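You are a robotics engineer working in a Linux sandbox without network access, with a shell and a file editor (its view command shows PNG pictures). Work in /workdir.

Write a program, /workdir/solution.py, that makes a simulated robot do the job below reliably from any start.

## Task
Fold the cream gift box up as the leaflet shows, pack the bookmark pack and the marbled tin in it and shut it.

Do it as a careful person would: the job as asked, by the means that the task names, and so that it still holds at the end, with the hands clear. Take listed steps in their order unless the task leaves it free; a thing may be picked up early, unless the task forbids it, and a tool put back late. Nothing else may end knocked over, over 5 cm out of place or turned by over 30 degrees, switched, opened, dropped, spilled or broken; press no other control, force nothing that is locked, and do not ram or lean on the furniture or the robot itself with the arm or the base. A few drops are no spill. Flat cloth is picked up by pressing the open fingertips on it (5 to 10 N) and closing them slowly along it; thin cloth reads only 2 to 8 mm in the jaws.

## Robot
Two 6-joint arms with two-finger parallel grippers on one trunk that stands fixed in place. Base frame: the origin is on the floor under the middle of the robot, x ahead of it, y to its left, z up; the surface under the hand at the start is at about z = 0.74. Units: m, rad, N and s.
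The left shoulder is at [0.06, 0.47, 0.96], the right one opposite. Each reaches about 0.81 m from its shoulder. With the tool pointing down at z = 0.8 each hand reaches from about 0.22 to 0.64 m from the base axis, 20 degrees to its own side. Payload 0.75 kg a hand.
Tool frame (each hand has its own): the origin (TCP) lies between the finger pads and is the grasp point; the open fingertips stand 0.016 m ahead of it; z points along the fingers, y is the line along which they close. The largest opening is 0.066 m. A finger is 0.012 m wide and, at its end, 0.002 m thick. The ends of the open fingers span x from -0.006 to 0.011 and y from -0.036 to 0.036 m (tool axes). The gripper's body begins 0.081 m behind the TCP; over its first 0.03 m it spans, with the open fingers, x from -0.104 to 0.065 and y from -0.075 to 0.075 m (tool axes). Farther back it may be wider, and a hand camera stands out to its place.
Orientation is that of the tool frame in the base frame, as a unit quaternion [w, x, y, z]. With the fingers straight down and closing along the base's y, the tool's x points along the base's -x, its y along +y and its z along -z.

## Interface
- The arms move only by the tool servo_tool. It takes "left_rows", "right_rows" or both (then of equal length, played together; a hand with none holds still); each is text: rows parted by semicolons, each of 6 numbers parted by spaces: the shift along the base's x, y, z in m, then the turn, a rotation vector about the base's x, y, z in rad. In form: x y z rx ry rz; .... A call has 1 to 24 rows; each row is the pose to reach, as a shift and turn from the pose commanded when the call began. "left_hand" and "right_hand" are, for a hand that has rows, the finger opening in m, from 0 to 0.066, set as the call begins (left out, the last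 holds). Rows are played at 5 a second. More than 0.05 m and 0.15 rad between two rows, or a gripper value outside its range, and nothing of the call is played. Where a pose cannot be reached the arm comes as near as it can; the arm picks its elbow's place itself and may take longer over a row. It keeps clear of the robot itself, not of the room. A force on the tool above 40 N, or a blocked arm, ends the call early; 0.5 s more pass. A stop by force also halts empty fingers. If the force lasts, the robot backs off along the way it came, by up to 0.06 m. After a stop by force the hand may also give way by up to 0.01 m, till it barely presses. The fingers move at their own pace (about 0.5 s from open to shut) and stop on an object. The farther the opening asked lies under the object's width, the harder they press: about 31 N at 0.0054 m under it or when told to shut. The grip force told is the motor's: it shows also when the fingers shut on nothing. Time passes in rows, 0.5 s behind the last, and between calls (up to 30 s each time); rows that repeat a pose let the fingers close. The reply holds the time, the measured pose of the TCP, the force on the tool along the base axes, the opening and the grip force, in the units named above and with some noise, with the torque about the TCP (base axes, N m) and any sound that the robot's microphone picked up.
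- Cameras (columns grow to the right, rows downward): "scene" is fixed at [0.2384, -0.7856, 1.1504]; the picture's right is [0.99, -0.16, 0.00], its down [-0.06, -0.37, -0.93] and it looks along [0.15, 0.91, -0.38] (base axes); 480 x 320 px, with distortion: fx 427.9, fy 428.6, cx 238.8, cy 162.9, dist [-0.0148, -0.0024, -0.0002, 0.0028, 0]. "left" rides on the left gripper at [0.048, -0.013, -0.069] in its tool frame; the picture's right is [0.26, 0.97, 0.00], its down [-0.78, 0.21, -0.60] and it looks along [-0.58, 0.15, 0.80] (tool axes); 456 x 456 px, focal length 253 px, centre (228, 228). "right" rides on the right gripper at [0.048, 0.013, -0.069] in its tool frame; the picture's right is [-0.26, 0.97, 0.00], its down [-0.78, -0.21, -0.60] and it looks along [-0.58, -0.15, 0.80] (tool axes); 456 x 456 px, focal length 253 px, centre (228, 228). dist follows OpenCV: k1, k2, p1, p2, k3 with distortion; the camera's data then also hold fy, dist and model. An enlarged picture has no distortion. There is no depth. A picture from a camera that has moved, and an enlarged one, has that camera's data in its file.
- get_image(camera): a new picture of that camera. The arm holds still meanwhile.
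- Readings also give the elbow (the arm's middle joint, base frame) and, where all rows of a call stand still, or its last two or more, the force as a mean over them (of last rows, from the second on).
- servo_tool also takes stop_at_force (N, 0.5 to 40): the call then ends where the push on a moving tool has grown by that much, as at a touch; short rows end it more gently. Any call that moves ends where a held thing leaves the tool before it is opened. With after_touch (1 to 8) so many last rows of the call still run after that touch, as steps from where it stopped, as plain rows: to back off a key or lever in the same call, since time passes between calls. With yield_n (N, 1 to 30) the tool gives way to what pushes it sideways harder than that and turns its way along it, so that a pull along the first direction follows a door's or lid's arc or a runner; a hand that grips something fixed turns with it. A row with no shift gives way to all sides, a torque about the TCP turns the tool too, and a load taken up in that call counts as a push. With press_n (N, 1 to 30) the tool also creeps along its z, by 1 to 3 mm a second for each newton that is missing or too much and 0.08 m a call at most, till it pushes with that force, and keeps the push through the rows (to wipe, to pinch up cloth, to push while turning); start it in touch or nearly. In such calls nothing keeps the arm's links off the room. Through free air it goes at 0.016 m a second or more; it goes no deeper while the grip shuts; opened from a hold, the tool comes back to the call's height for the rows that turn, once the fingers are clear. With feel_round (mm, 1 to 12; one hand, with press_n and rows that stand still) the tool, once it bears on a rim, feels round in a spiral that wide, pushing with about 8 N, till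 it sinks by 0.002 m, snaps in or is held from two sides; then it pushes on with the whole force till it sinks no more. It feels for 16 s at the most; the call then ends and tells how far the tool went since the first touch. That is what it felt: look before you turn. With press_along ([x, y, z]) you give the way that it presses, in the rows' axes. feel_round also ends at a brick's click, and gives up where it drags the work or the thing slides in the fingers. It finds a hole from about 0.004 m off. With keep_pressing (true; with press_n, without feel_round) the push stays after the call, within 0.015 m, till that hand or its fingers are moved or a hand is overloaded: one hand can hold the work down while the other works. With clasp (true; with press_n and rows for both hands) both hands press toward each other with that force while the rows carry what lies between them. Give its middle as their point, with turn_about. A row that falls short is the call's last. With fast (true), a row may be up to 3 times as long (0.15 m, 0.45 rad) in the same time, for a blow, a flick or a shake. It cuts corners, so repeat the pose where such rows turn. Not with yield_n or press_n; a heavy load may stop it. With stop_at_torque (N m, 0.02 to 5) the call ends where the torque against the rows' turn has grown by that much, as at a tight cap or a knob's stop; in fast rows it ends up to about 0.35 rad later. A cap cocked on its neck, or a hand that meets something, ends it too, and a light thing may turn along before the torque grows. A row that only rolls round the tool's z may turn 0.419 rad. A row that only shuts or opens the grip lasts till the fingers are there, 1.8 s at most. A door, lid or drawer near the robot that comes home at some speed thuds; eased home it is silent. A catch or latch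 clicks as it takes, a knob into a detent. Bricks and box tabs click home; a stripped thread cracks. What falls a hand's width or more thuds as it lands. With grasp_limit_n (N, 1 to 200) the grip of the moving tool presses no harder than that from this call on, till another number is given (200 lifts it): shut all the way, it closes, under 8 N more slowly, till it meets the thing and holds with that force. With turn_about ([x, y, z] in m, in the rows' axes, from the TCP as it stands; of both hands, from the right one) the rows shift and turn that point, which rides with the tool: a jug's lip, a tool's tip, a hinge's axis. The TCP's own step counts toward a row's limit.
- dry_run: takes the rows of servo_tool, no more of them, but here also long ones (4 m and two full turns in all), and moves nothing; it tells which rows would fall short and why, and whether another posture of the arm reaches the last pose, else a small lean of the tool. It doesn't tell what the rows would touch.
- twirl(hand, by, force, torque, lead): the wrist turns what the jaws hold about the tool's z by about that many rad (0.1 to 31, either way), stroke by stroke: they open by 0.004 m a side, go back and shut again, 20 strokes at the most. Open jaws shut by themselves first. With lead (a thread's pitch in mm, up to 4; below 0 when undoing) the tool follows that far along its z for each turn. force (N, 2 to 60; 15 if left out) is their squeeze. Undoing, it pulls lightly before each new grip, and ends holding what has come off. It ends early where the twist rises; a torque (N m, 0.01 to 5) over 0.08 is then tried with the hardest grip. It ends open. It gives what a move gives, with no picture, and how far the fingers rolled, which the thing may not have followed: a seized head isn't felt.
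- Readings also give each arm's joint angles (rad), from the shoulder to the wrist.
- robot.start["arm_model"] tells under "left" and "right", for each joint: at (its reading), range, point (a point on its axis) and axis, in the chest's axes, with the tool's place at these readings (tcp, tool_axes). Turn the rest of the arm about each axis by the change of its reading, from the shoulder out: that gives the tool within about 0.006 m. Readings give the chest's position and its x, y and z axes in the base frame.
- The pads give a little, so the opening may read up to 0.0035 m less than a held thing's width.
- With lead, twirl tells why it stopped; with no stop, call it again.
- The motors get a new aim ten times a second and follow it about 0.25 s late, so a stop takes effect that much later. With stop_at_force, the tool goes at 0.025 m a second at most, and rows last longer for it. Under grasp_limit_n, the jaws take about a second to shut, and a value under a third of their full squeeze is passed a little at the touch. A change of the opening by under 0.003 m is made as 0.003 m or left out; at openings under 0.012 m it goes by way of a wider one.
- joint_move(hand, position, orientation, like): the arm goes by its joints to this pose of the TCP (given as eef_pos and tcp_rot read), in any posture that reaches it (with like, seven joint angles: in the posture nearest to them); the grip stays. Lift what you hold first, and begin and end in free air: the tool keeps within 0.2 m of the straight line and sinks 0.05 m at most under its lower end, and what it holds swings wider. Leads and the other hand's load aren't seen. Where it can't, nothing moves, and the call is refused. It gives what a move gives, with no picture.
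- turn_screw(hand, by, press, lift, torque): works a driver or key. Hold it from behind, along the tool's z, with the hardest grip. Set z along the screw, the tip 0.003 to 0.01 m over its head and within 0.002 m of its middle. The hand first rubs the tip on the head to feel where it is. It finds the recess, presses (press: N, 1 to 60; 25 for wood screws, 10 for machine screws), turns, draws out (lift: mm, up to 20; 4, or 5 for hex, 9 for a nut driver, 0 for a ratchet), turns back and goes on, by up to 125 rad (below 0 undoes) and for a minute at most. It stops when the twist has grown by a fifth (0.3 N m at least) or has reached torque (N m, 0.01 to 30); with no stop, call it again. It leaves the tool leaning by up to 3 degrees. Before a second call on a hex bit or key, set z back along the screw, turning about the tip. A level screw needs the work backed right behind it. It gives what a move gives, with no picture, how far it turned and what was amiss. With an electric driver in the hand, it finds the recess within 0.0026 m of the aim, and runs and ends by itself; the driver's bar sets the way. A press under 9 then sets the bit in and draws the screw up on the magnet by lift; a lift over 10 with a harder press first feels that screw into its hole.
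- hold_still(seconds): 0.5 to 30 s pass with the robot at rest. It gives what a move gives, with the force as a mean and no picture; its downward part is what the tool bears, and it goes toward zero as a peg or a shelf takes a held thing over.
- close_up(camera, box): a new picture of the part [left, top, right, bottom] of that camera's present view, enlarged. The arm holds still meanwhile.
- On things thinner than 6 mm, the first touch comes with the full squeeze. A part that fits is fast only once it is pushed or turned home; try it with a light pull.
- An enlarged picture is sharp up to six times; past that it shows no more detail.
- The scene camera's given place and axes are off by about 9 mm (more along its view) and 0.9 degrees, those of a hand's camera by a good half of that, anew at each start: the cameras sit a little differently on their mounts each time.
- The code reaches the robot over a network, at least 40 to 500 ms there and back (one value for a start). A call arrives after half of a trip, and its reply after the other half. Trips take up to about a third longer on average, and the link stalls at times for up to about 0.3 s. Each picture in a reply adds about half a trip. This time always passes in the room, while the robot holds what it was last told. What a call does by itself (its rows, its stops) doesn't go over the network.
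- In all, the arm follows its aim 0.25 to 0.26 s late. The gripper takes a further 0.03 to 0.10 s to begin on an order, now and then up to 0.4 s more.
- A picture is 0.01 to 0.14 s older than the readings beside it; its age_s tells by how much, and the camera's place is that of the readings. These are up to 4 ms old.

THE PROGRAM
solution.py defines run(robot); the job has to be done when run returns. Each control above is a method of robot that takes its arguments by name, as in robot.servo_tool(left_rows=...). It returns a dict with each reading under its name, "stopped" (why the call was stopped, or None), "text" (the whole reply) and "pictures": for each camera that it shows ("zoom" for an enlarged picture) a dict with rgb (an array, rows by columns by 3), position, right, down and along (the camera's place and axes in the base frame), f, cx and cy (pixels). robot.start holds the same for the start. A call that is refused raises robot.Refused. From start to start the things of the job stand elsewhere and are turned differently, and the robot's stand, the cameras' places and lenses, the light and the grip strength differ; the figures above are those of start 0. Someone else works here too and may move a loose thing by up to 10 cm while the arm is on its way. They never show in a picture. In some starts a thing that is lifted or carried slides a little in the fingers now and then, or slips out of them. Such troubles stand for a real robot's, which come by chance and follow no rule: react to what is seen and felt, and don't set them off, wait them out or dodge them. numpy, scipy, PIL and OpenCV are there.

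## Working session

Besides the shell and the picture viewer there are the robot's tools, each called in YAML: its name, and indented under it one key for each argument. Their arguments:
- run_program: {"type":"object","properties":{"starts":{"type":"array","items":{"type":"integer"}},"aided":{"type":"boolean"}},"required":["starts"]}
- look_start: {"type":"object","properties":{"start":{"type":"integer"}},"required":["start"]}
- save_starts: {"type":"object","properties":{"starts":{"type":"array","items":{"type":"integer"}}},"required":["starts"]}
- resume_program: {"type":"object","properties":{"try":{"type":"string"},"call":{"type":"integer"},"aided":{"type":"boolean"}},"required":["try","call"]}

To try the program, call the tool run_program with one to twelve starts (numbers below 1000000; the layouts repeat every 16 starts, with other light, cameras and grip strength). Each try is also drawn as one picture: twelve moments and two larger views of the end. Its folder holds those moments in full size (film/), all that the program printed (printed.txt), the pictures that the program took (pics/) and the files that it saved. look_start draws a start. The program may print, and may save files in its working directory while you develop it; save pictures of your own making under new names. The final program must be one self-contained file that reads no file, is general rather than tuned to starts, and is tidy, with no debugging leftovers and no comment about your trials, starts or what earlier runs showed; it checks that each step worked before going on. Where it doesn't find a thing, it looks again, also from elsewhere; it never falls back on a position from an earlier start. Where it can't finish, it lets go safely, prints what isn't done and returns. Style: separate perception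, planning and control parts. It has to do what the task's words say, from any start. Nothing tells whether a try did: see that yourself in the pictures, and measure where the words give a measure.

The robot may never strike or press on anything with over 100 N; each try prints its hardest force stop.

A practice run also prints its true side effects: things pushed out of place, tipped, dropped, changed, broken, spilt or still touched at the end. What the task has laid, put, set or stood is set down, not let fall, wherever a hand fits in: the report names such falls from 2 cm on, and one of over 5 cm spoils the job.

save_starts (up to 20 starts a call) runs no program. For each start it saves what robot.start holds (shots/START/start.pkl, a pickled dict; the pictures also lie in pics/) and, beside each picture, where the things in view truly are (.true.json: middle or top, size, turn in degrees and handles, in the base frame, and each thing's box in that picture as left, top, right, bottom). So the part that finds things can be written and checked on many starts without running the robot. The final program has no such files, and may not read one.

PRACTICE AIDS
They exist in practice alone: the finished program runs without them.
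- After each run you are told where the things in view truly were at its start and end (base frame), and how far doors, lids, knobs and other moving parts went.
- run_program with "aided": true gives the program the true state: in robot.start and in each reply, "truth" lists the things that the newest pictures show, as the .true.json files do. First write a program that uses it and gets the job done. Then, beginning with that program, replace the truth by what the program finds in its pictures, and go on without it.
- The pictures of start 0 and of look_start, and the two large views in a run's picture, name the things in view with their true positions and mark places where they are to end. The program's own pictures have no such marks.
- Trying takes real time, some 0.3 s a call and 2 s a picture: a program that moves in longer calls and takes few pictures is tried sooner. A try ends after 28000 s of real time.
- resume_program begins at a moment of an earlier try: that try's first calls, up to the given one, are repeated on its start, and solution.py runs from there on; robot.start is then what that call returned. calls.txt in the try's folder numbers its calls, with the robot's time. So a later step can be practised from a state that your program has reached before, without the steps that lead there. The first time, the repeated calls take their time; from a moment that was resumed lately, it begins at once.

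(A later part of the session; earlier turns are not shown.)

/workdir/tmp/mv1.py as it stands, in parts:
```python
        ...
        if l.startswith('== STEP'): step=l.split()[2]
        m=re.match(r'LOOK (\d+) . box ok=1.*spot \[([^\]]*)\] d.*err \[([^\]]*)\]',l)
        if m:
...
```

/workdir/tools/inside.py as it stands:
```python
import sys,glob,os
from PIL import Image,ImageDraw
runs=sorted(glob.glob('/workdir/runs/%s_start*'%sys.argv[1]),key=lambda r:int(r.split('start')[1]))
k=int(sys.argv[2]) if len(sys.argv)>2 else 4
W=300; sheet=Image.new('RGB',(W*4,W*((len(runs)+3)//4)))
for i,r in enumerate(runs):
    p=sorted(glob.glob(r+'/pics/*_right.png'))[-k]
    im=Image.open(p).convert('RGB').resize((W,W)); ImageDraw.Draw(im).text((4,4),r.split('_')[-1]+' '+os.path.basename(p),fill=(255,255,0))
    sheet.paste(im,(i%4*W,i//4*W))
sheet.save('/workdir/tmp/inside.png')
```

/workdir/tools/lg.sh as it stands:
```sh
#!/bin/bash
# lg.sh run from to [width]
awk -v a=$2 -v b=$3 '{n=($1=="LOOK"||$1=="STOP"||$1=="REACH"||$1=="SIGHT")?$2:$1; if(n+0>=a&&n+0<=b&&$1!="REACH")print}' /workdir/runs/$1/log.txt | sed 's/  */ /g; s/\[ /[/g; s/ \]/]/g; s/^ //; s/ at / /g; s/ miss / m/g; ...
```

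run_program:
  starts: [129,134,135]
  aided: true

```text
start 129: the program ran to its end; ended at 308 s after 189 calls; force stops 0; side effects: none; picture: runs/089_start129/film.png
truly, at the start (base frame, m): cream gift box middle [0.377, 0.007, 0.741], turned -35.0 degrees; bookmark pack middle [0.484, -0.275, 0.749], turned 56.0 degrees; cream gift box inside top [0.378, 0.009, 0.743], turned -35.0 degrees; marbled tin middle [0.303, -0.23, 0.75], turned -14.0 degrees; cream gift box left back ear middle [0.335, 0.147, 0.741], turned to 0.0 degrees (shut 90.0, open 0.0); cream gift box left side middle [0.283, 0.074, 0.741], turned to 0.0 degrees (shut 90.0, open 0.0); cream gift box back wall middle [0.429, 0.081, 0.741], turned to -0.0 degrees (shut 90.0, open 0.0); cream gift box left lid wing middle [0.395, 0.213, 0.741], turned to 0.0 degrees (shut 90.0, open 0.0); cream gift box lid middle [0.478, 0.15, 0.741], turned to -0.0 degrees (shut 90.0, open 0.0); cream gift box front wall middle [0.325, -0.067, 0.741], turned to -0.0 degrees (shut 90.0, open 0.0); cream gift box wall top middle [0.309, -0.089, 0.741], turned to -0.0 degrees (shut 90.0, open 0.0); cream gift box right back ear middle [0.523, 0.014, 0.741], turned to 0.0 degrees (shut 90.0, open 0.0); cream gift box right side middle [0.471, -0.059, 0.741], turned to 0.0 degrees (shut 90.0, open 0.0); cream gift box inner wall middle [0.294, -0.11, 0.741], turned to 0.0 degrees (shut 90.0, open 0.0); cream gift box lid flap middle [0.525, 0.216, 0.741], turned to 0.0 degrees (shut 90.0, open 0.0); cream gift box right lid wing middle [0.565, 0.092, 0.741], turned to 0.0 degrees (shut 90.0, open 0.0)
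truly, at the end (base frame, m): cream gift box middle [0.383, 0.142, 0.742], turned -1.0 degrees; bookmark pack middle [0.484, -0.275, 0.749], turned 56.0 degrees; cream gift box inside top [0.383, 0.144, 0.743], turned -1.0 degrees; marbled tin middle [0.303, -0.23, 0.75], turned -14.0 degrees; cream gift box inner wall middle [0.382, -0.001, 0.746], turned to -0.6 degrees (shut 90.0, open 0.0); cream gift box wall top middle [0.382, 0.025, 0.742], turned to 8.6 degrees (shut 90.0, open 0.0); cream gift box front wall middle [0.382, 0.052, 0.742], turned to -0.0 degrees (shut 90.0, open 0.0); cream gift box right front ear middle [0.478, 0.049, 0.765], turned to -5.2 degrees (shut 90.0, open 0.0); cream gift box left front ear middle [0.283, 0.052, 0.764], turned to -10.4 degrees (shut 90.0, open 0.0); cream gift box right side middle [0.477, 0.141, 0.765], turned to 84.7 degrees (shut 90.0, open 0.0); cream gift box left side middle [0.289, 0.143, 0.765], turned to 84.1 degrees (shut 90.0, open 0.0); cream gift box back wall middle [0.384, 0.233, 0.742], turned to -0.1 degrees (shut 90.0, open 0.0); cream gift box right back ear middle [0.481, 0.231, 0.765], turned to -5.6 degrees (shut 90.0, open 0.0); cream gift box left back ear middle [0.286, 0.233, 0.764], turned to -10.4 degrees (shut 90.0, open 0.0); cream gift box lid middle [0.386, 0.318, 0.741], turned to 0.0 degrees (shut 90.0, open 0.0); cream gift box right lid wing middle [0.49, 0.319, 0.742], turned to 0.4 degrees (shut 90.0, open 0.0)
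truly, parts that move: cream gift box left back ear turns from 90 (shut) to 0 (open) degrees: 0 at the start, -26.4 to 0.1 on the way, -10.4 at the end; cream gift box left side turns from 90 (shut) to 0 (open) degrees: 0 at the start, 0 to 145.7 on the way, 84.1 at the end; cream gift box back wall turns from 90 (shut) to 0 (open) degrees: -0 at the start, -0.5 to 0.2 on the way, -0.1 at the end; cream gift box left lid wing turns from 90 (shut) to 0 (open) degrees: 0 at the start, 0 to 1 on the way, 1 at the end; cream gift box lid turns from 90 (shut) to 0 (open) degrees: -0 at the start, -0.1 to -0 on the way, 0 at the end; cream gift box front wall turns from 90 (shut) to 0 (open) degrees: -0 at the start, -0.1 to 0.5 on the way, -0 at the end; cream gift box wall top turns from 90 (shut) to 0 (open) degrees: -0 at the start, -0.1 to 26.6 on the way, 8.6 at the end; cream gift box right back ear turns from 90 (shut) to 0 (open) degrees: 0 at the start, -19.2 to 0.2 on the way, -5.6 at the end
0 things @0-47 t76 [374.5   4.1 -35.6] 
1 room @47-47 t76 [374.5   4.1 -35.6] 
2 ready @47-84 t144 [388.9 133.3  -2.2] 
3 up @84-177 t289 [382.  135.8  -0.6] ns=84 nbe=-10 fs=85 ffe=-5 fbe=-6
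4 wall @177-189 t308 [380.9 139.   -0.9] ri=9 ns=84 nfe=-10 nbe=-10 fs=85 ffe=-5 fbe=-6

start 134: the program ran to its end; ended at 291 s after 200 calls; force stops 0; side effects: none; picture: runs/089_start134/film.png
truly, at the start (base frame, m): cream gift box middle [0.478, 0.05, 0.741], turned -28.0 degrees; bookmark pack middle [0.584, -0.241, 0.749], turned 134.0 degrees; cream gift box inside top [0.479, 0.051, 0.743], turned -28.0 degrees; marbled tin middle [0.423, -0.223, 0.75], turned -40.0 degrees; cream gift box left side middle [0.376, 0.104, 0.741], turned to 0.0 degrees (shut 90.0, open 0.0); cream gift box left front ear middle [0.333, 0.022, 0.742], turned to 0.0 degrees (shut 90.0, open 0.0); cream gift box left back ear middle [0.419, 0.183, 0.741], turned to 0.0 degrees (shut 90.0, open 0.0); cream gift box front wall middle [0.435, -0.03, 0.742], turned to 0.0 degrees (shut 90.0, open 0.0); cream gift box wall top middle [0.423, -0.053, 0.742], turned to -0.0 degrees (shut 90.0, open 0.0); cream gift box inner wall middle [0.41, -0.077, 0.742], turned to -0.0 degrees (shut 90.0, open 0.0); cream gift box back wall middle [0.52, 0.13, 0.741], turned to 0.0 degrees (shut 90.0, open 0.0); cream gift box left lid wing middle [0.469, 0.256, 0.741], turned to 0.0 degrees (shut 90.0, open 0.0); cream gift box right side middle [0.58, -0.004, 0.741], turned to -0.0 degrees (shut 90.0, open 0.0); cream gift box right front ear middle [0.536, -0.086, 0.741], turned to -0.0 degrees (shut 90.0, open 0.0); cream gift box lid middle [0.56, 0.205, 0.741], turned to 0.0 degrees (shut 90.0, open 0.0); cream gift box right back ear middle [0.622, 0.075, 0.741], turned to 0.0 degrees (shut 90.0, open 0.0)
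truly, at the end (base frame, m): cream gift box middle [0.366, 0.145, 0.741], turned -5.0 degrees; bookmark pack middle [0.584, -0.241, 0.749], turned 134.0 degrees; cream gift box inside top [0.366, 0.147, 0.743], turned -5.0 degrees; marbled tin middle [0.423, -0.223, 0.75], turned -40.0 degrees; cream gift box inner wall middle [0.353, 0.002, 0.745], turned to -1.1 degrees (shut 90.0, open 0.0); cream gift box wall top middle [0.355, 0.028, 0.742], turned to 7.9 degrees (shut 90.0, open 0.0); cream gift box front wall middle [0.358, 0.055, 0.742], turned to -0.0 degrees (shut 90.0, open 0.0); cream gift box right front ear middle [0.452, 0.044, 0.765], turned to -0.9 degrees (shut 90.0, open 0.0); cream gift box left front ear middle [0.259, 0.062, 0.764], turned to -8.2 degrees (shut 90.0, open 0.0); cream gift box right side middle [0.46, 0.136, 0.765], turned to 81.6 degrees (shut 90.0, open 0.0); cream gift box left side middle [0.272, 0.154, 0.765], turned to 83.0 degrees (shut 90.0, open 0.0); cream gift box back wall middle [0.374, 0.235, 0.741], turned to 0.0 degrees (shut 90.0, open 0.0); cream gift box right back ear middle [0.469, 0.225, 0.765], turned to -0.8 degrees (shut 90.0, open 0.0); cream gift box lid middle [0.382, 0.319, 0.742], turned to -0.0 degrees (shut 90.0, open 0.0); cream gift box right lid wing middle [0.486, 0.313, 0.742], turned to 0.3 degrees (shut 90.0, open 0.0); cream gift box left lid wing middle [0.278, 0.332, 0.742], turned to 1.1 degrees (shut 90.0, open 0.0)
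truly, parts that move: cream gift box left side turns from 90 (shut) to 0 (open) degrees: 0 at the start, 0 to 144 on the way, 83 at the end; cream gift box left front ear turns from 90 (shut) to 0 (open) degrees: 0 at the start, -21.9 to 0.4 on the way, -8.2 at the end; cream gift box left back ear turns from 90 (shut) to 0 (open) degrees: 0 at the start, -21.8 to 0.5 on the way, -8.2 at the end; cream gift box front wall turns from 90 (shut) to 0 (open) degrees: 0 at the start, -0.1 to 0.3 on the way, -0 at the end; cream gift box wall top turns from 90 (shut) to 0 (open) degrees: -0 at the start, -0.1 to 26.9 on the way, 7.9 at the end; cream gift box inner wall turns from 90 (shut) to 0 (open) degrees: -0 at the start, -1.1 to 14 on the way, -1.1 at the end; cream gift box back wall turns from 90 (shut) to 0 (open) degrees: 0 at the start, -0.6 to 0.2 on the way, 0 at the end; cream gift box left lid wing turns from 90 (shut) to 0 (open) degrees: 0 at the start, 0 to 1.1 on the way, 1.1 at the end
0 things @0-48 t71 [482.2  48.  -28.3] 
1 room @48-48 t71 [482.2  48.  -28.3] 
2 ready @48-104 t155 [387.8 132.2  -3.7] 
3 up @104-188 t274 [373.  140.3  -4.9] ns=83 nfe=-8 nbe=-8 fs=82
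4 wall @188-200 t291 [370.8 142.6  -5.4] ri=8 ns=83 nfe=-8 nbe=-8 fs=82

start 135: the program ran to its end; ended at 418 s after 281 calls; force stops 0; side effects: none; picture: runs/089_start135/film.png
truly, at the start (base frame, m): cream gift box middle [0.532, 0.281, 0.741], turned -23.0 degrees; bookmark pack middle [0.537, -0.024, 0.749], turned -117.0 degrees; cream gift box inside top [0.533, 0.283, 0.743], turned -23.0 degrees; marbled tin middle [0.352, 0.087, 0.75], turned -172.0 degrees; cream gift box left side middle [0.426, 0.327, 0.741], turned to 0.0 degrees (shut 90.0, open 0.0); cream gift box left back ear middle [0.462, 0.409, 0.741], turned to 0.0 degrees (shut 90.0, open 0.0); cream gift box left front ear middle [0.39, 0.242, 0.741], turned to -0.0 degrees (shut 90.0, open 0.0); cream gift box left lid wing middle [0.507, 0.486, 0.741], turned to 0.0 degrees (shut 90.0, open 0.0); cream gift box back wall middle [0.568, 0.364, 0.741], turned to -0.0 degrees (shut 90.0, open 0.0); cream gift box front wall middle [0.496, 0.198, 0.741], turned to -0.0 degrees (shut 90.0, open 0.0); cream gift box wall top middle [0.486, 0.174, 0.741], turned to -0.0 degrees (shut 90.0, open 0.0); cream gift box inner wall middle [0.475, 0.149, 0.741], turned to -0.0 degrees (shut 90.0, open 0.0); cream gift box lid middle [0.601, 0.442, 0.741], turned to -0.0 degrees (shut 90.0, open 0.0); cream gift box lid flap middle [0.633, 0.516, 0.741], turned to 0.0 degrees (shut 90.0, open 0.0); cream gift box right side middle [0.638, 0.236, 0.741], turned to 0.0 degrees (shut 90.0, open 0.0)
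truly, at the end (base frame, m): cream gift box middle [0.394, 0.144, 0.742], turned 2.0 degrees; bookmark pack middle [0.409, -0.288, 0.749], turned -93.0 degrees; cream gift box inside top [0.394, 0.145, 0.743], turned 2.0 degrees; marbled tin middle [0.515, -0.352, 0.75], turned 178.0 degrees; cream gift box inner wall middle [0.399, 0.001, 0.746], turned to -0.5 degrees (shut 90.0, open 0.0); cream gift box wall top middle [0.398, 0.027, 0.742], turned to 10.0 degrees (shut 90.0, open 0.0); cream gift box front wall middle [0.397, 0.053, 0.742], turned to -0.0 degrees (shut 90.0, open 0.0); cream gift box right front ear middle [0.494, 0.055, 0.765], turned to -0.7 degrees (shut 90.0, open 0.0); cream gift box left front ear middle [0.3, 0.048, 0.764], turned to -3.7 degrees (shut 90.0, open 0.0); cream gift box right side middle [0.49, 0.147, 0.765], turned to 79.1 degrees (shut 90.0, open 0.0); cream gift box left side middle [0.299, 0.14, 0.765], turned to 80.9 degrees (shut 90.0, open 0.0); cream gift box back wall middle [0.39, 0.234, 0.742], turned to 0.0 degrees (shut 90.0, open 0.0); cream gift box right back ear middle [0.486, 0.237, 0.764], turned to -0.7 degrees (shut 90.0, open 0.0); cream gift box left back ear middle [0.293, 0.229, 0.764], turned to -3.8 degrees (shut 90.0, open 0.0); cream gift box lid middle [0.387, 0.319, 0.742], turned to -0.0 degrees (shut 90.0, open 0.0); cream gift box right lid wing middle [0.491, 0.326, 0.742], turned to 0.3 degrees (shut 90.0, open 0.0)
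truly, parts that move: cream gift box left side turns from 90 (shut) to 0 (open) degrees: 0 at the start, 0 to 141.3 on the way, 80.9 at the end; cream gift box left back ear turns from 90 (shut) to 0 (open) degrees: 0 at the start, -14.5 to 0.4 on the way, -3.8 at the end; cream gift box left front ear turns from 90 (shut) to 0 (open) degrees: -0 at the start, -14.3 to 0.2 on the way, -3.7 at the end; cream gift box left lid wing turns from 90 (shut) to 0 (open) degrees: 0 at the start, 0 to 0.5 on the way, 0.5 at the end; cream gift box back wall turns from 90 (shut) to 0 (open) degrees: -0 at the start, -0.1 to 0.2 on the way, 0 at the end; cream gift box front wall turns from 90 (shut) to 0 (open) degrees: -0 at the start, -0.2 to 0.6 on the way, -0 at the end; cream gift box wall top turns from 90 (shut) to 0 (open) degrees: -0 at the start, -0.1 to 29.9 on the way, 10 at the end; cream gift box inner wall turns from 90 (shut) to 0 (open) degrees: -0 at the start, -0.9 to 13.2 on the way, -0.5 at the end
0 things @0-47 t71 [523.7 281.6 -22.8] 
1 room @47-69 t110 [523.7 281.6 -22.8] 
2 ready @69-131 t204 [392.9 132.5  -0.1] 
3 up @131-245 t369 [346.5 143.8   0.8] ns=81 nfe=-4 nbe=-4 fs=80
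4 wall @245-281 t418 [384.6 144.    3. ] ri=10 ns=81 nfe=-4 nbe=-4 fs=79
```

```bash
cd /workdir; for r in 089_start135 089_start134 089_start129 082_start128 082_start123; do echo $r; ab=$(grep "^3 up" runs/$r/printed.txt | sed 's/.*@\([0-9]*\)-\([0-9]*\).*/\1 \2/'); tools/lg.sh $r $ab 200 | grep ^LOOK | sed 's/.*spot \[[^]]*\] d\(\[[^]]*\]\).*/\1/' | tr '\n' ' '; echo; done; tools/lg.sh 089_start135 199 236 100 | sed 's/ ns=.*fs=/ fs=/; s/ ffe.*//; s/ok=1.*spot//; s/ bias.*//'
```

```text
089_start135
[-0.3 -0.7 -0.2] [4.4 0.9 -0.] [8.8 -0.4 0.4] [9.3 -0.4 1.2] [11.9 -0.1 0.7] [9.7 -0.3 0.7] [0.4 -0.4 0.2] [8.1 0.8 -0.6] [1.7 -1.3 0.] [-7.3 -3.1 1.] [-10.1 2. 0.4] [-1.9 4.1 1.1] [-17.7 4. -1.] [-20.7 1.3 -1.6] 
089_start134
[0.1 -0.8 -0.3] [-1. 1.4 -0.3] [5.9 0.1 0.4] [10.5 -1.3 1.] [2.5 0.4 0.9] [0.6 -1.4 0.3] [-5.7 0.1 0.2] [-6.8 2.2 -0.7] [-11.2 4.4 -1.5] [-9.6 3.1 -1.2] 
089_start129
[-0.1 -1.2 -0.4] [-0.3 0.2 -0.1] [6.6 -0.2 0.1] [6.6 0.4 -1.1] [18.1 1.4 1.8] [3.7 -2.5 0.7] [0.6 -0.8 0.3] [-3.1 -0.2 0.2] [-10.1 1.5 -0.2] [-12.4 2.6 -0.6] [-9.7 1.7 -0.2] 
082_start128
[1. 0.3 -0.2] [3.7 -0.8 -0.2] [6.6 -1.3 0.2] [5.1 -1.1 0.6] [1.8 -1.9 1.] [0.2 -2.6 0.2] [-8.5 -0.4 0.1] [-3.9 2.2 -0.2] [-4. 3. 0.3] [-2.5 3.8 -1.] 
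082_start123
[1. -0.8 -0.4] [3.4 -1.7 -0.2] [4.1 -1. 0.4] [7.3 -1.7 0.7] [2.1 -0.8 0.5] [-0. -0.7 0.5] [-6.2 1.5 -0.3] [-6. 4.1 0.4] [-5. 1.7 -0.2] [-5.3 0.9 -0.6] 
LOOK 199 l box  [402.3 139.6 2.1] d[1.7 -1.3 0.]
200 t306 L n2 [112.4 17.4 20.8] m[0.8 2.4 -0.3] w66.0 F[-10. 8. 4.] g0 | ns=82 nfe=-4 nbe=-4
201 t307 L n5 [112. 17.5 0.5] m[0.4 2.5 -0.5] w65.1 F[-3. 1. 19.] g0 | ns=82 nfe=-4 nbe=-4
202 t309 L n4 [111.2 17.3 0.4] m[2.5 2.3 -0.8] w55.5 F[12. -6. 18.] g11 | ns=82 nfe=-4 nbe=-4
203 t311 L n5 [102.4 19.7 11.4] m[0.8 4.7 -6.5] w34.1 F[2. -1. 14.] g0 | fs=13
204 t312 L n2 [98.4 19.8 16.5] m[-1.5 4.8 -4.3] w36.0 F[1. -1. -7.] g0 | fs=13
205 t314 L n7 [105.7 18.1 60.4] m[2. 3.1 0.1] w49.9 F[-10. 9. 2.] g0 | fs=13
206 t315 L n2 [110.4 16.2 90.] m[-0.1 1.2 -4.5] w66.0 F[2. -2. -5.] g0 | fs=13
207 t316 L n3 [112.1 14.7 74.1] m[1.6 -0.3 1.6] w66.0 F[1. -0. 4.] g0 | fs=13
LOOK 208 l box  [395. 136.5 3.] d[-7.3 -3.1 1.]
209 t318 L n2 [109.8 16.2 32.9] m[-0.6 1.2 1.3] w66.0 F[-2. 1. 3.] g0 | fs=13
210 t320 L n6 [109.8 16.7 1.3] m[-0.7 1.7 0.3] w64.5 F[-0. 0. 22.] g0 | fs=13
211 t321 L n4 [108.2 16.5 1.4] m[0.7 1.5 0.2] w58.0 F[-0. 1. 20.] g9 | fs=13
212 t323 L n6 [99.1 17. 20.7] m[2.1 2. -0.6] w46.5 F[6. -4. 14.] g6 | fs=68
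213 t325 L n2 [97.9 18.2 24.2] m[-1.7 3.2 -3.6] w40.3 F[1. 0. -6.] g1 | fs=58
214 t327 L n8 [108.5 17.6 59.7] m[1.3 2.6 -0.6] w59.5 F[-9. 7. 1.] g0 | fs=32
215 t328 L n2 [110.9 15. 89.9] m[0.4 -0. -4.6] w66.0 F[2. -2. -5.] g0 | fs=32
216 t329 L n3 [113. 14.8 73.9] m[2.5 -0.2 1.4] w66.0 F[1. -1. 4.] g0 | fs=32
LOOK 217 l box  [384.9 138.5 3.4] d[-10.1 2. 0.4]
218 t331 L n1 [102.5 16.5 45.1] m[-0.7 1.5 -4.4] w66.0 F[12. -10. -5.] g0 | fs=3
219 t333 L n6 [103. 15.2 1.6] m[-0.2 0.2 -0.9] w65.7 F[7. -6. 18.] g0 | fs=32
220 t334 L n4 [96.5 15.4 1.4] m[-3.7 0.4 -1.1] w52.7 F[2. -1. 22.] g6 | fs=43
221 t336 L n6 [77.4 14.7 10.3] m[-6.3 -0.3 -7.6] w19.2 F[2. -4. 13.] g0 | fs=124
222 t337 L n2 [81. 19.2 18.1] m[-2.4 4.2 -3.5] w5.6 F[0. -0. -6.] g2 | fs=123
223 t339 L n6 [89.4 16.6 12.7] m[0.5 1.6 -1.5] w37.8 F[-7. 7. 3.] g0 | fs=66
224 t340 L n3 [95.5 17.2 62.4] m[0.3 2.2 -2.3] w49.6 F[-1. 1. -4.] g0 | fs=66
225 t341 L n2 [110.4 16.7 93.7] m[-0.1 1.7 -0.8] w65.7 F[-9. 8. 0.] g0 | fs=66
226 t342 L n3 [111.3 16.1 74.3] m[0.8 1.1 1.8] w65.7 F[0. -0. 3.] g0 | fs=66
LOOK 227 l box ok=0 q=0.18 n=71 tries=1 cpu0.8 spot [383. 142.6 4.5] d[-1.9 4.1 1.1]
228 t344 L n4 [66.7 -2.6 201.] m[-3.1 -1.7 -5.5] w65.7 F[2. -3. -4.] g0 | fs=66
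229 t346 L n3 [69.5 -3.2 185.9] m[-0.3 -2.3 1.3] w65.7 F[-1. -2. 3.] g0 | fs=66
LOOK 230 l box  [367.2 142.5 2.4] d[-17.7 4. -1.]
231 t348 L n3 [114. 20.1 95.4] m[3.5 5.1 0.9] w65.7 F[1. 0. 3.] g0 | fs=66
232 t349 L n3 [112.8 17.5 73.5] m[2.3 2.5 1.] w65.7 F[0. -1. 4.] g0 | fs=66
233 t350 L n1 [88.5 14.3 60.9] m[0. -0.7 -4.8] w65.7 F[11. -9. -3.] g0 | fs=66
234 t352 L n7 [88.2 15.2 0.6] m[-0.3 0.2 -1.9] w65.7 F[3. -4. 19.] g0 | fs=66
235 t353 L n4 [78. 15.1 0.5] m[-5.1 0.1 -2.] w45.0 F[0. -2. 24.] g4 | fs=74
236 t356 L n6 [64.4 15.8 9.9] m[2.5 0.8 -0.6] w19.5 F[5. -3. 14.] g7 | fs=140 ff
```

```bash
cd /workdir && ls && ls src src_085 && diff -r src src_085; cat dev/conf.py; cat tools/build.sh
```

```text
__pycache__
dev
pics
runs
shots
solution.py
src
src_069
src_070
src_072
src_073
src_074
src_080
src_081
src_085
start0
tmp
tools
src:
a_geometry.py
b_shapes.py
c_perception.py
d_planning.py
e_control.py
f_watch.py
g_skills.py
h_folding.py
i_job.py

src_085:
a_geometry.py
b_shapes.py
c_perception.py
d_planning.py
e_control.py
f_watch.py
g_skills.py
h_folding.py
i_job.py
diff -r src/d_planning.py src_085/d_planning.py
13a14,16
> # Roll, opening and press as a pinch is let go. The fingers outrun the arm and would dig into the
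> # card, so they open little by little, and the arm gives way to them beforehand.
> RELEASE = ((44, 17, 5), (41, 22.5, 4), (38, 27.5, 3), (33, 32.5, 3), (28, 38, 2))
diff -r src/h_folding.py src_085/h_folding.py
53,65c53,59
<         self._release_claw(stance, claw.roll, site.length, pinching or arm.opening < 24)
<         return held
< 
<     def _release_claw(self, stance, roll, length, far_over):
<         """The fingers outrun the arm as they open, and the standing one would dig into the card.
<         So the hand first lifts, with a slack grip, to where it belongs once they are open."""
<         arm = self.arms['left']
<         wide = 38 if far_over else np.clip(arm.opening + 13, 50, WIDE)
<         self.trace('left', [stance(roll, arm.opening, 0, 3), stance(roll, wide, 4)], squeeze=2)
<         way_out = [stance(.7 * roll, wide, 4), stance(.4 * roll, wide, 4)]
<         if far_over:
<             self.trace('left', way_out + [stance(10, wide, 8)], wide, squeeze=FULL_SQUEEZE)
<             way_out, wide = [stance(8, 50, 10), stance(0, 50, length + 15)], 50
---
>         trace([stance(claw.roll, openings[-1] + 5, 0, 3.5)], arm.opening + 3.2 if arm.opening > 12 else None)
>         if pinching or arm.opening < 24:
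>             for roll, opening, force in RELEASE:
>                 if opening > arm.opening + 3:
>                     trace([stance(min(roll, claw.roll), opening + 2.5, 0, force)], opening, squeeze=FULL_SQUEEZE)
>             trace([stance(18, 38, 2), stance(10, 38, 8)], 38)
>             trace([stance(8, 50, 10), stance(0, 50, site.length + 15)], 50)
67,68c61,64
<             way_out += [stance(.4 * roll, wide, 8), stance(0, wide, .8 * length + 20)]
<         self.trace('left', way_out, wide, squeeze=FULL_SQUEEZE)
---
>             narrow, wide = arm.opening, np.clip(arm.opening + 13, 50, WIDE)
>             trace([stance(.7 * claw.roll, (narrow + wide) / 2, 1, 3), stance(.5 * claw.roll, wide, 4),
>                    stance(.4 * claw.roll, wide, 8), stance(0, wide, .8 * site.length + 20)], wide, squeeze=FULL_SQUEEZE)
>         return held
RESUME=None; UNTIL=5; TRIES=8; CHEAT=False; LOUD=False
#!/bin/bash
# usage: tools/build.sh [dev files...]  (none = final program)
cd /workdir; cat src/[a-z]_*.py "$@" > solution.py; python3 -m py_compile solution.py
```

```bash
cd /workdir && cp tmp/solution_085.py solution.py && sed -n 1,175p src_085/h_folding.py
```

```text
class Folder(Worker):
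    """Folds the box."""

    def fold_up(self, name, flat=False):
        """Folds a panel up with one hand, in as many goes as it takes to stay up.
        A panel counts as `flat`, however it looks, till the fingers have had a hold of it."""
        site, tilts = CLAW_SITES[name], [-2.5, -.5, -4.]
        self.bring(name)
        for _ in range(10):
            self.approach('left', claw_aim(site, 14, 0, WIDE, HOVER), creases=site.creases[:1])
            angle = 0. if flat else max(0., sum(self.box[crease] for crease in site.creases))
            claw = next((claw for claw in site.claws if angle < claw.below), None)
            if claw is None:
                return
            if not self.bring(name):
                flat = not self._claw(site, claw, angle, tilts[0] * (angle < 22))
                if flat:
                    tilts.append(tilts.pop(0))
        raise Trouble('the %s does not stay up' % name)

    def _claw(self, site, claw, angle, tilt, press=15.5):
        """One finger stands on the card. The other closes on the panel's edge, and the hand rolls.
        Tells whether the fingers got a hold."""
        arm = self.arms['left']
        reach, height = site.length * heading(angle)
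        inset = min(60 - reach, claw.inset)
        stance = lambda *state: claw_aim(site, inset, *state)
        trace = lambda aims, opening=None, **settings: self.trace('left', aims, opening, **settings)
        self.box.expect_between(site.creases[0], angle - 4, 104 if claw.pinch else angle + 40)
        for name, crease in self.box.creases.items():
            if crease.parent in site.creases:
                self.box.expect(name, self.box[name] - 7 * bool(claw.pinch), 2.4 + 3 * bool(claw.pinch))
        trace([stance(tilt, WIDE, height + 20)])
        trace([stance(tilt, WIDE, *stage) for stage in ((10, 0), (6, 0), (0, 0), (0, press / 2), (0, press))], step=20)
        least = inset + reach - 13 if angle < 8 else claw.closing
        for tilt in tilt + np.arange(4.):
            trace([stance(tilt, inset + reach, 0, press, claw.pull)], least, squeeze=9 + .8 * claw.pull, hold=3)
            if arm.opening < 62:
                break
        if angle < 8 and arm.opening < least + 2.5:
            trace([stance(tilt, arm.opening, lift) for lift in (2, 25)])
            return False
        standing = arm.opening - reach
        rolls = np.linspace(tilt, claw.roll, 1 + int(np.ceil((claw.roll - tilt) / 8.2)))[1:]
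        openings = [max(claw.closing, claw_opening(site.length, height, standing, roll)) for roll in rolls]
        trace([stance(roll, opening, 0, press, claw.pull * (roll < 20)) for roll, opening in zip(rolls, openings)],
              claw.closing)
        held, pinching = arm.opening >= claw.lost, claw.pinch and arm.opening < 39
        if pinching:
            openings = np.linspace(arm.opening, max(7, claw.closing), 5)
            trace([stance(claw.roll, opening, 0, .7 * press) for opening in openings], claw.closing,
                  squeeze=22, hold=5 * claw.pinch)
        trace([stance(claw.roll, openings[-1] + 5, 0, 3.5)], arm.opening + 3.2 if arm.opening > 12 else None)
        if pinching or arm.opening < 24:
            for roll, opening, force in RELEASE:
                if opening > arm.opening + 3:
                    trace([stance(min(roll, claw.roll), opening + 2.5, 0, force)], opening, squeeze=FULL_SQUEEZE)
            trace([stance(18, 38, 2), stance(10, 38, 8)], 38)
            trace([stance(8, 50, 10), stance(0, 50, site.length + 15)], 50)
        else:
            narrow, wide = arm.opening, np.clip(arm.opening + 13, 50, WIDE)
            trace([stance(.7 * claw.roll, (narrow + wide) / 2, 1, 3), stance(.5 * claw.roll, wide, 4),
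                   stance(.4 * claw.roll, wide, 8), stance(0, wide, .8 * site.length + 20)], wide, squeeze=FULL_SQUEEZE)
        return held

    def turn_ears(self, names, hold, peak, enough):
        """Turns ears in, as far as `peak`, till they rest at `enough`. The other hand holds the box."""
        holding = False
        for name in names:
            for go in range(4):
                self._approach_ear(name)
                if self.box[name] >= enough - 8 * go:
                    break
                if go == 3:
                    raise Trouble('the %s does not stay in' % name)
                if not holding:
                    self.hold_down(hold)
                    holding = True
                self._turn_ear(name, peak)
        if holding:
            self.let_go(hold.hand)
            self.park(hold.hand)

    def _approach_ear(self, name):
        """The table's edge can pass for an ear that still stands out, so an ear that seems not
        to have stayed in is looked at from elsewhere too."""
        ear, expected = EARS[name], self.box[name]
        hover = ear_aim(ear, expected, HOVER + 5)
        self.approach(ear.hand, hover, 40, creases=[name])
        if self.box[name] < expected - 25:
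            self.box.expect_between(name, -15, 100)
            self.inspect(ear.hand, self.box, hover.tip * [.7, .7, 0], [name], slant=24)
            self.travel(ear.hand, hover.at(self.box.spot), 40)

    def _turn_ear(self, name, peak, force=1.4):
        ear, start, side = EARS[name], self.box[name], self.box.creases[name].parent
        outward, rest = 30 / np.tan(self.box[side] * DEG), springback(peak) + 6
        trace = lambda aims, opening=None, **settings: self.trace(ear.hand, aims, opening, **settings)
        self.box.expect_between(name, start - 4, rest + 12)
        self.box.unsettle([side], 4)
        trace([ear_aim(ear, start, height, outward + 2) for height in (HOVER + 5, 30)], 30)
        trace([ear_aim(ear, start, 30, outward / 2)], 4, squeeze=25, hold=2)
        trace([ear_aim(ear, angle, 30, outward / 2 * max(0, 1 - angle / 40), force)
               for angle in np.linspace(start, peak - 15, int((peak - start) / 8))[1:]], lead=.8)
        trace([ear_aim(ear, angle, force=force) for angle in (peak - 7, peak)], lead=.8, hold=10)
        trace([ear_aim(ear, rest + (peak - rest) * part, force=force * part) for part in np.linspace(1, 0, 10)[1:]])
        trace([ear_aim(ear, rest, height, outward / 2) for height in (30, 30, HOVER + 5)], 25, squeeze=FULL_SQUEEZE)

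    def roll_front(self):
        """Pushes the front wall up, and folds the inner wall over the ears and down inside."""
        self.approach('right', midline_aim((-150, HOVER + 10), -30), creases=['front'])
        if self.box['front'] < 41:
            self._fold_front_over(self.box['front'])
        else:
            self._push_front_up()
        lifted = pressing(HOLD_BASE_FROM_BEHIND).raised(6)
        self.trace('left', [lifted.shifted([0, *shift]) for shift in ((0, 0), (37, 55), (95, 62))])
        self.trace('left', [pressing(HOLD_BACK_WALL).raised(height) for height in (40, 12)], HOLD_BACK_WALL.opening)
        self.press_on(HOLD_BACK_WALL)
        self._fold_through(FOLD_DOWN)

    def _fold_front_over(self, front):
        folding = lambda poses: [fold_aim(pose._replace(front=max(front, pose.front))) for pose in poses]
        if front < 20:
            start = [midline_aim(point, -40, push=push) for point, push in SCOOP]
        else:
            start = [folding(FOLD_OVER[0])[0].raised(0).shifted([0, -12, 0])]
        self.travel('right', start[0].raised(35).shifted([0, -6, 0]).at(self.box.spot), 0)
        self.hold_down(HOLD_BASE_FROM_BEHIND)
        self.trace('right', start, step=12)
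        for stage in FOLD_OVER:
            self.trace('right', folding(stage), stage[0].opening, step=13, lead=.8)

    def _push_front_up(self):
        """Raises a front wall that has sprung back. Its rim may be too weak by now to raise it by,
        so one finger pushes the wall itself while the other folds the inner wall over."""
        outside = ASTRIDE_FRONT.raised(0).shifted([0, -105, 0])
        self.travel('right', outside.raised(25).at(self.box.spot))
        self.hold_down(HOLD_BASE_FROM_BEHIND)
        for goal in (outside, ASTRIDE_FRONT):
            self.trace('right', [goal], step=12, lead=.8)
        self._fold_through(FOLD_AGAIN)

    def _fold_through(self, poses):
        for pose in poses:
            self.trace('right', [fold_aim(pose)], pose.opening, step=8, turn_step=5.7, lead=.8)

    def pinch_tabs_home(self):
        """Pinches the inner wall to the front wall. Rocking the hand outward lifts the tabs over the
        floor of the box. Once the walls lie together, the tabs are worked down into their slots."""
        arm, height = self.arms['right'], 19
        trace = lambda aims, opening=None, **settings: self.trace('right', aims, opening, lead=0, **settings)
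        pinch = lambda lean, force=0.: midline_aim((-58.5, height), lean, 4.75, (0, -force))
        trace([pinch(3, 3)], 0, step=5, hold=5)
        if arm.opening < 3:
            raise Trouble('the front wall is not between the fingers')
        for _ in range(14):
            if self.tabs_are_home() or height < 8:
                break
            trace([pinch(-np.interp(arm.opening, (9, 16), (5, 15)), 2)], squeeze=FULL_SQUEEZE, turn_step=3.4, hold=3)
            trace([pinch(0, 1)], turn_step=3.4, hold=3)
            if arm.opening < 10 and not self.tabs_are_home():
                trace([pinch(5, 7), pinch(0, 4)], turn_step=2, hold=1)
                height -= 4
                if not self.tabs_are_home():
                    trace([pinch(0, force) for force in (4, 4, 8, 12)], 0, squeeze=14, hold=2)
        height = arm.pose.tip[2] - TABLE
        trace([pinch(0)], hold=1)
        trace([pinch(0)], 24, squeeze=FULL_SQUEEZE, hold=3)
        self.let_go('right')
        self.let_go('left')

    def tabs_are_home(self):
        return self.motion.clicks >= TABS
```

```bash
cd /workdir && python3 tools/inside.py 085 4; sed -n 1,110p src_085/d_planning.py
```

```text
# ======================================================================================
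# Planning: the hands' gestures, in the box's frame
# ======================================================================================

# One go at folding up a panel that stands at less than `below`: how far the hand rolls, how far
# from the crease its standing finger may be, how far it closes, how hard it pulls inward so that
# a flat panel's edge does not slip, for how many seconds it then pinches the panel far over so
# that the fold sets, and under which opening the rolled hand has lost the edge.
Claw = namedtuple('Claw', 'below roll inset closing pull pinch lost', defaults=(0, 0, 0))
SIDE_CLAWS = (Claw(8, 32, 24, 36, pull=4), Claw(25, 42, 24, 0), Claw(50, 46, 24, 0), Claw(81, 46, 36, 18.3, pinch=4))
WING_CLAWS = (Claw(12, 38, 24, 28, pull=5), Claw(20, 38, 24, 0), Claw(88, 46, 33, 0, pinch=4))
FLAP_CLAWS = (Claw(12, 38, 24, 28, pull=5), Claw(42, 46, 24, 35))
STRIP_CLAWS = (Claw(3.5, 32, 24, 40, lost=46),)
# Roll, opening and press as a pinch is let go. The fingers outrun the arm and would dig into the
# card, so they open little by little, and the arm gives way to them beforehand.
RELEASE = ((44, 17, 5), (41, 22.5, 4), (38, 27.5, 3), (33, 32.5, 3), (28, 38, 2))

Site = namedtuple('Site', 'creases point outward length claws')
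CLAW_SITES = {'far side': Site(('far side',), (HALF_WIDTH, 15), (1, 0), 47.2, SIDE_CLAWS),
              'near side': Site(('near side',), (-HALF_WIDTH, 0), (-1, 0), 47.2, SIDE_CLAWS),
              'strip': Site(('rim', 'inner'), (0, -117), (0, -1), 47.3, STRIP_CLAWS),
              'near wing': Site(('near wing',), (-WING_CREASE, 185), (-1, 0), 39, WING_CLAWS),
              'far wing': Site(('far wing',), (WING_CREASE, 185), (1, 0), 39, WING_CLAWS),
              'flap': Site(('flap',), (0, 236.5), (0, 1), FLAP, FLAP_CLAWS)}

Ear = namedtuple('Ear', 'hand x y closing lean')
EARS = {'near back ear': Ear('left', -1, 1, -1, (0, 0)), 'far back ear': Ear('left', 1, 1, -1, (0, 15)),
        'near front ear': Ear('right', -1, -1, 1, (0, 0)), 'far front ear': Ear('right', 1, -1, 1, (-8, -20))}

# Where and how one hand holds the box down while the other works.
Hold = namedtuple('Hold', 'hand point turn opening')
HOLD_FRONT_WALL = Hold('right', (0, -104, 5), hand_turn((-1, 0), (0, -42)), 60)
HOLD_BACK_WALL = Hold('left', (0, 106, 5), hand_turn((1, 0), (0, 40)), 60)
HOLD_BASE_FROM_BEHIND = Hold('left', (0, 5, 5), hand_turn((1, 0), (0, 38)), 30)
HOLD_BASE_FROM_FRONT = Hold('right', (0, 4, 5), hand_turn((1, 0), (0, -30)), 60)
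HOLD_RIM_LOW = Hold('right', (0, -56, 49), hand_turn((0, 1), (0, -50)), 0)
PRESS_LID = Hold('right', (0, -35, 51), hand_turn((-1, 0), (0, -20)), 60)


def pressing(hold, force=0.):
    return aim(hold.point, hold.turn, push=-force * UP)


def dragging(hold, spots, force, friction=.5):
    """Aims that press on a thing and overcome its friction on the table, from the second spot on."""
    ways = unit(np.diff(to_world(spots, hold.point)[:, 0], axis=0))
    return [aim(to_world(spot, hold.point)[0], frame_of(spot)[0] @ hold.turn, push=force * (friction * way - UP))
            for spot, way in zip(spots[1:], ways)]


def springback(peak):
    """The angle at which a crease comes to rest after it was folded to `peak`."""
    return max(0., .56 * (peak - 12))


def claw_aim(site, inset, roll, opening, height=0., press=0., pull=0.):
    """One finger stands on the card, `inset` from the crease. The other lies beyond the free
    edge, and lifts it as the hand rolls."""
    outward = np.array(site.outward)
    point = [*(site.point - inset * outward), height + 2.5 + 2 * sind(max(roll, 0))]
    return aim(point, hand_turn(abs(outward), -roll * outward), -outward.sum() * opening / 2,
               [*(-pull * outward), -press])


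def claw_opening(length, height, standing, roll):
    """The opening at which a rolled claw holds a panel whose edge began at `height`."""
    return standing * cosd(roll) + np.sqrt(max(length ** 2 - (height + standing * sind(roll)) ** 2, 0))


def ear_aim(ear, angle, height=30., outward=0., force=0.):
    """The fingers stand astride an ear that is turned in by `angle`."""
    along = np.array([-ear.x * sind(angle), ear.y * cosd(angle)])
    ahead = np.array([-ear.x * cosd(max(angle, 0)), -ear.y * sind(max(angle, 0))])
    point = np.array([ear.x * (HALF_WIDTH + outward), ear.y * EAR_CREASE]) + 42 * along
    return aim([*point, height], hand_turn(ear.closing * ahead, along * (along @ ear.lean)),
               push=[*(force * ahead), 0])


def midline_aim(point, lean, finger=0., push=(0, 0)):
    """An aim on the box's midline, given as (y, z), with the fingers closing along y."""
    return aim([0, *point], hand_turn((0, 1), (0, lean)), finger, [0, *push])


def strip_point(front, rim, inner, along, off=CARD / 2):
    """(y, z) of a point of the inner wall, `along` from its crease and `off` toward its outside."""
    total = front + rim + inner
    return np.array([-HALF_DEPTH, CARD / 2]) + (WALL * heading(180 - front) + RIM * heading(180 - front - rim)
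                                                + along * heading(180 - total) + off * heading(270 - total))


def strip_contact(front, rim, inner, along=32, off=3.4):
    """(y, z) of the fingertip that pushes the front wall up: at first with its flank under the
    inner wall's edge, later with its tip on that wall."""
    if front + rim + inner < 70:
        return strip_point(front, rim, inner, INNER) - 12 * heading(110) - 3 * heading(20)
    return strip_point(front, rim, inner, along, off)


FRONT_CREASES = ('front', 'rim', 'inner')
TABS, LOCKED = 2, (89.5, 80, 98)
# How the three creases come to rest, the farther they were folded.
FRONT_STATES = ((0, 8, 0), (15, 12, 2), (30, 15, 3), (45, 18, 5), (48, 30, 10), (48, 43, 10), (50, 42, 30),
                (50, 53, 54))

# (y, z) and push of the shut fingertips as they get under the inner wall's edge and lift it.
SCOOP = (((-180, 2), (0, 0)), ((-168, 2), (0, 0)), ((-162.5, 2), (2, -1.5)), ((-161, 6), (4, 1)),
         ((-158.5, 13), (4, 1)), ((-155.5, 22), (4, 1)), ((-151.5, 31), (4, 1)))
# The way of the leading finger as it raises the front wall, folds the inner wall over the rim,
# and takes it down inside. The fingers open little by little, since they outrun the arm.
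Fold = namedtuple('Fold', 'front rim inner along off lean opening push')
```

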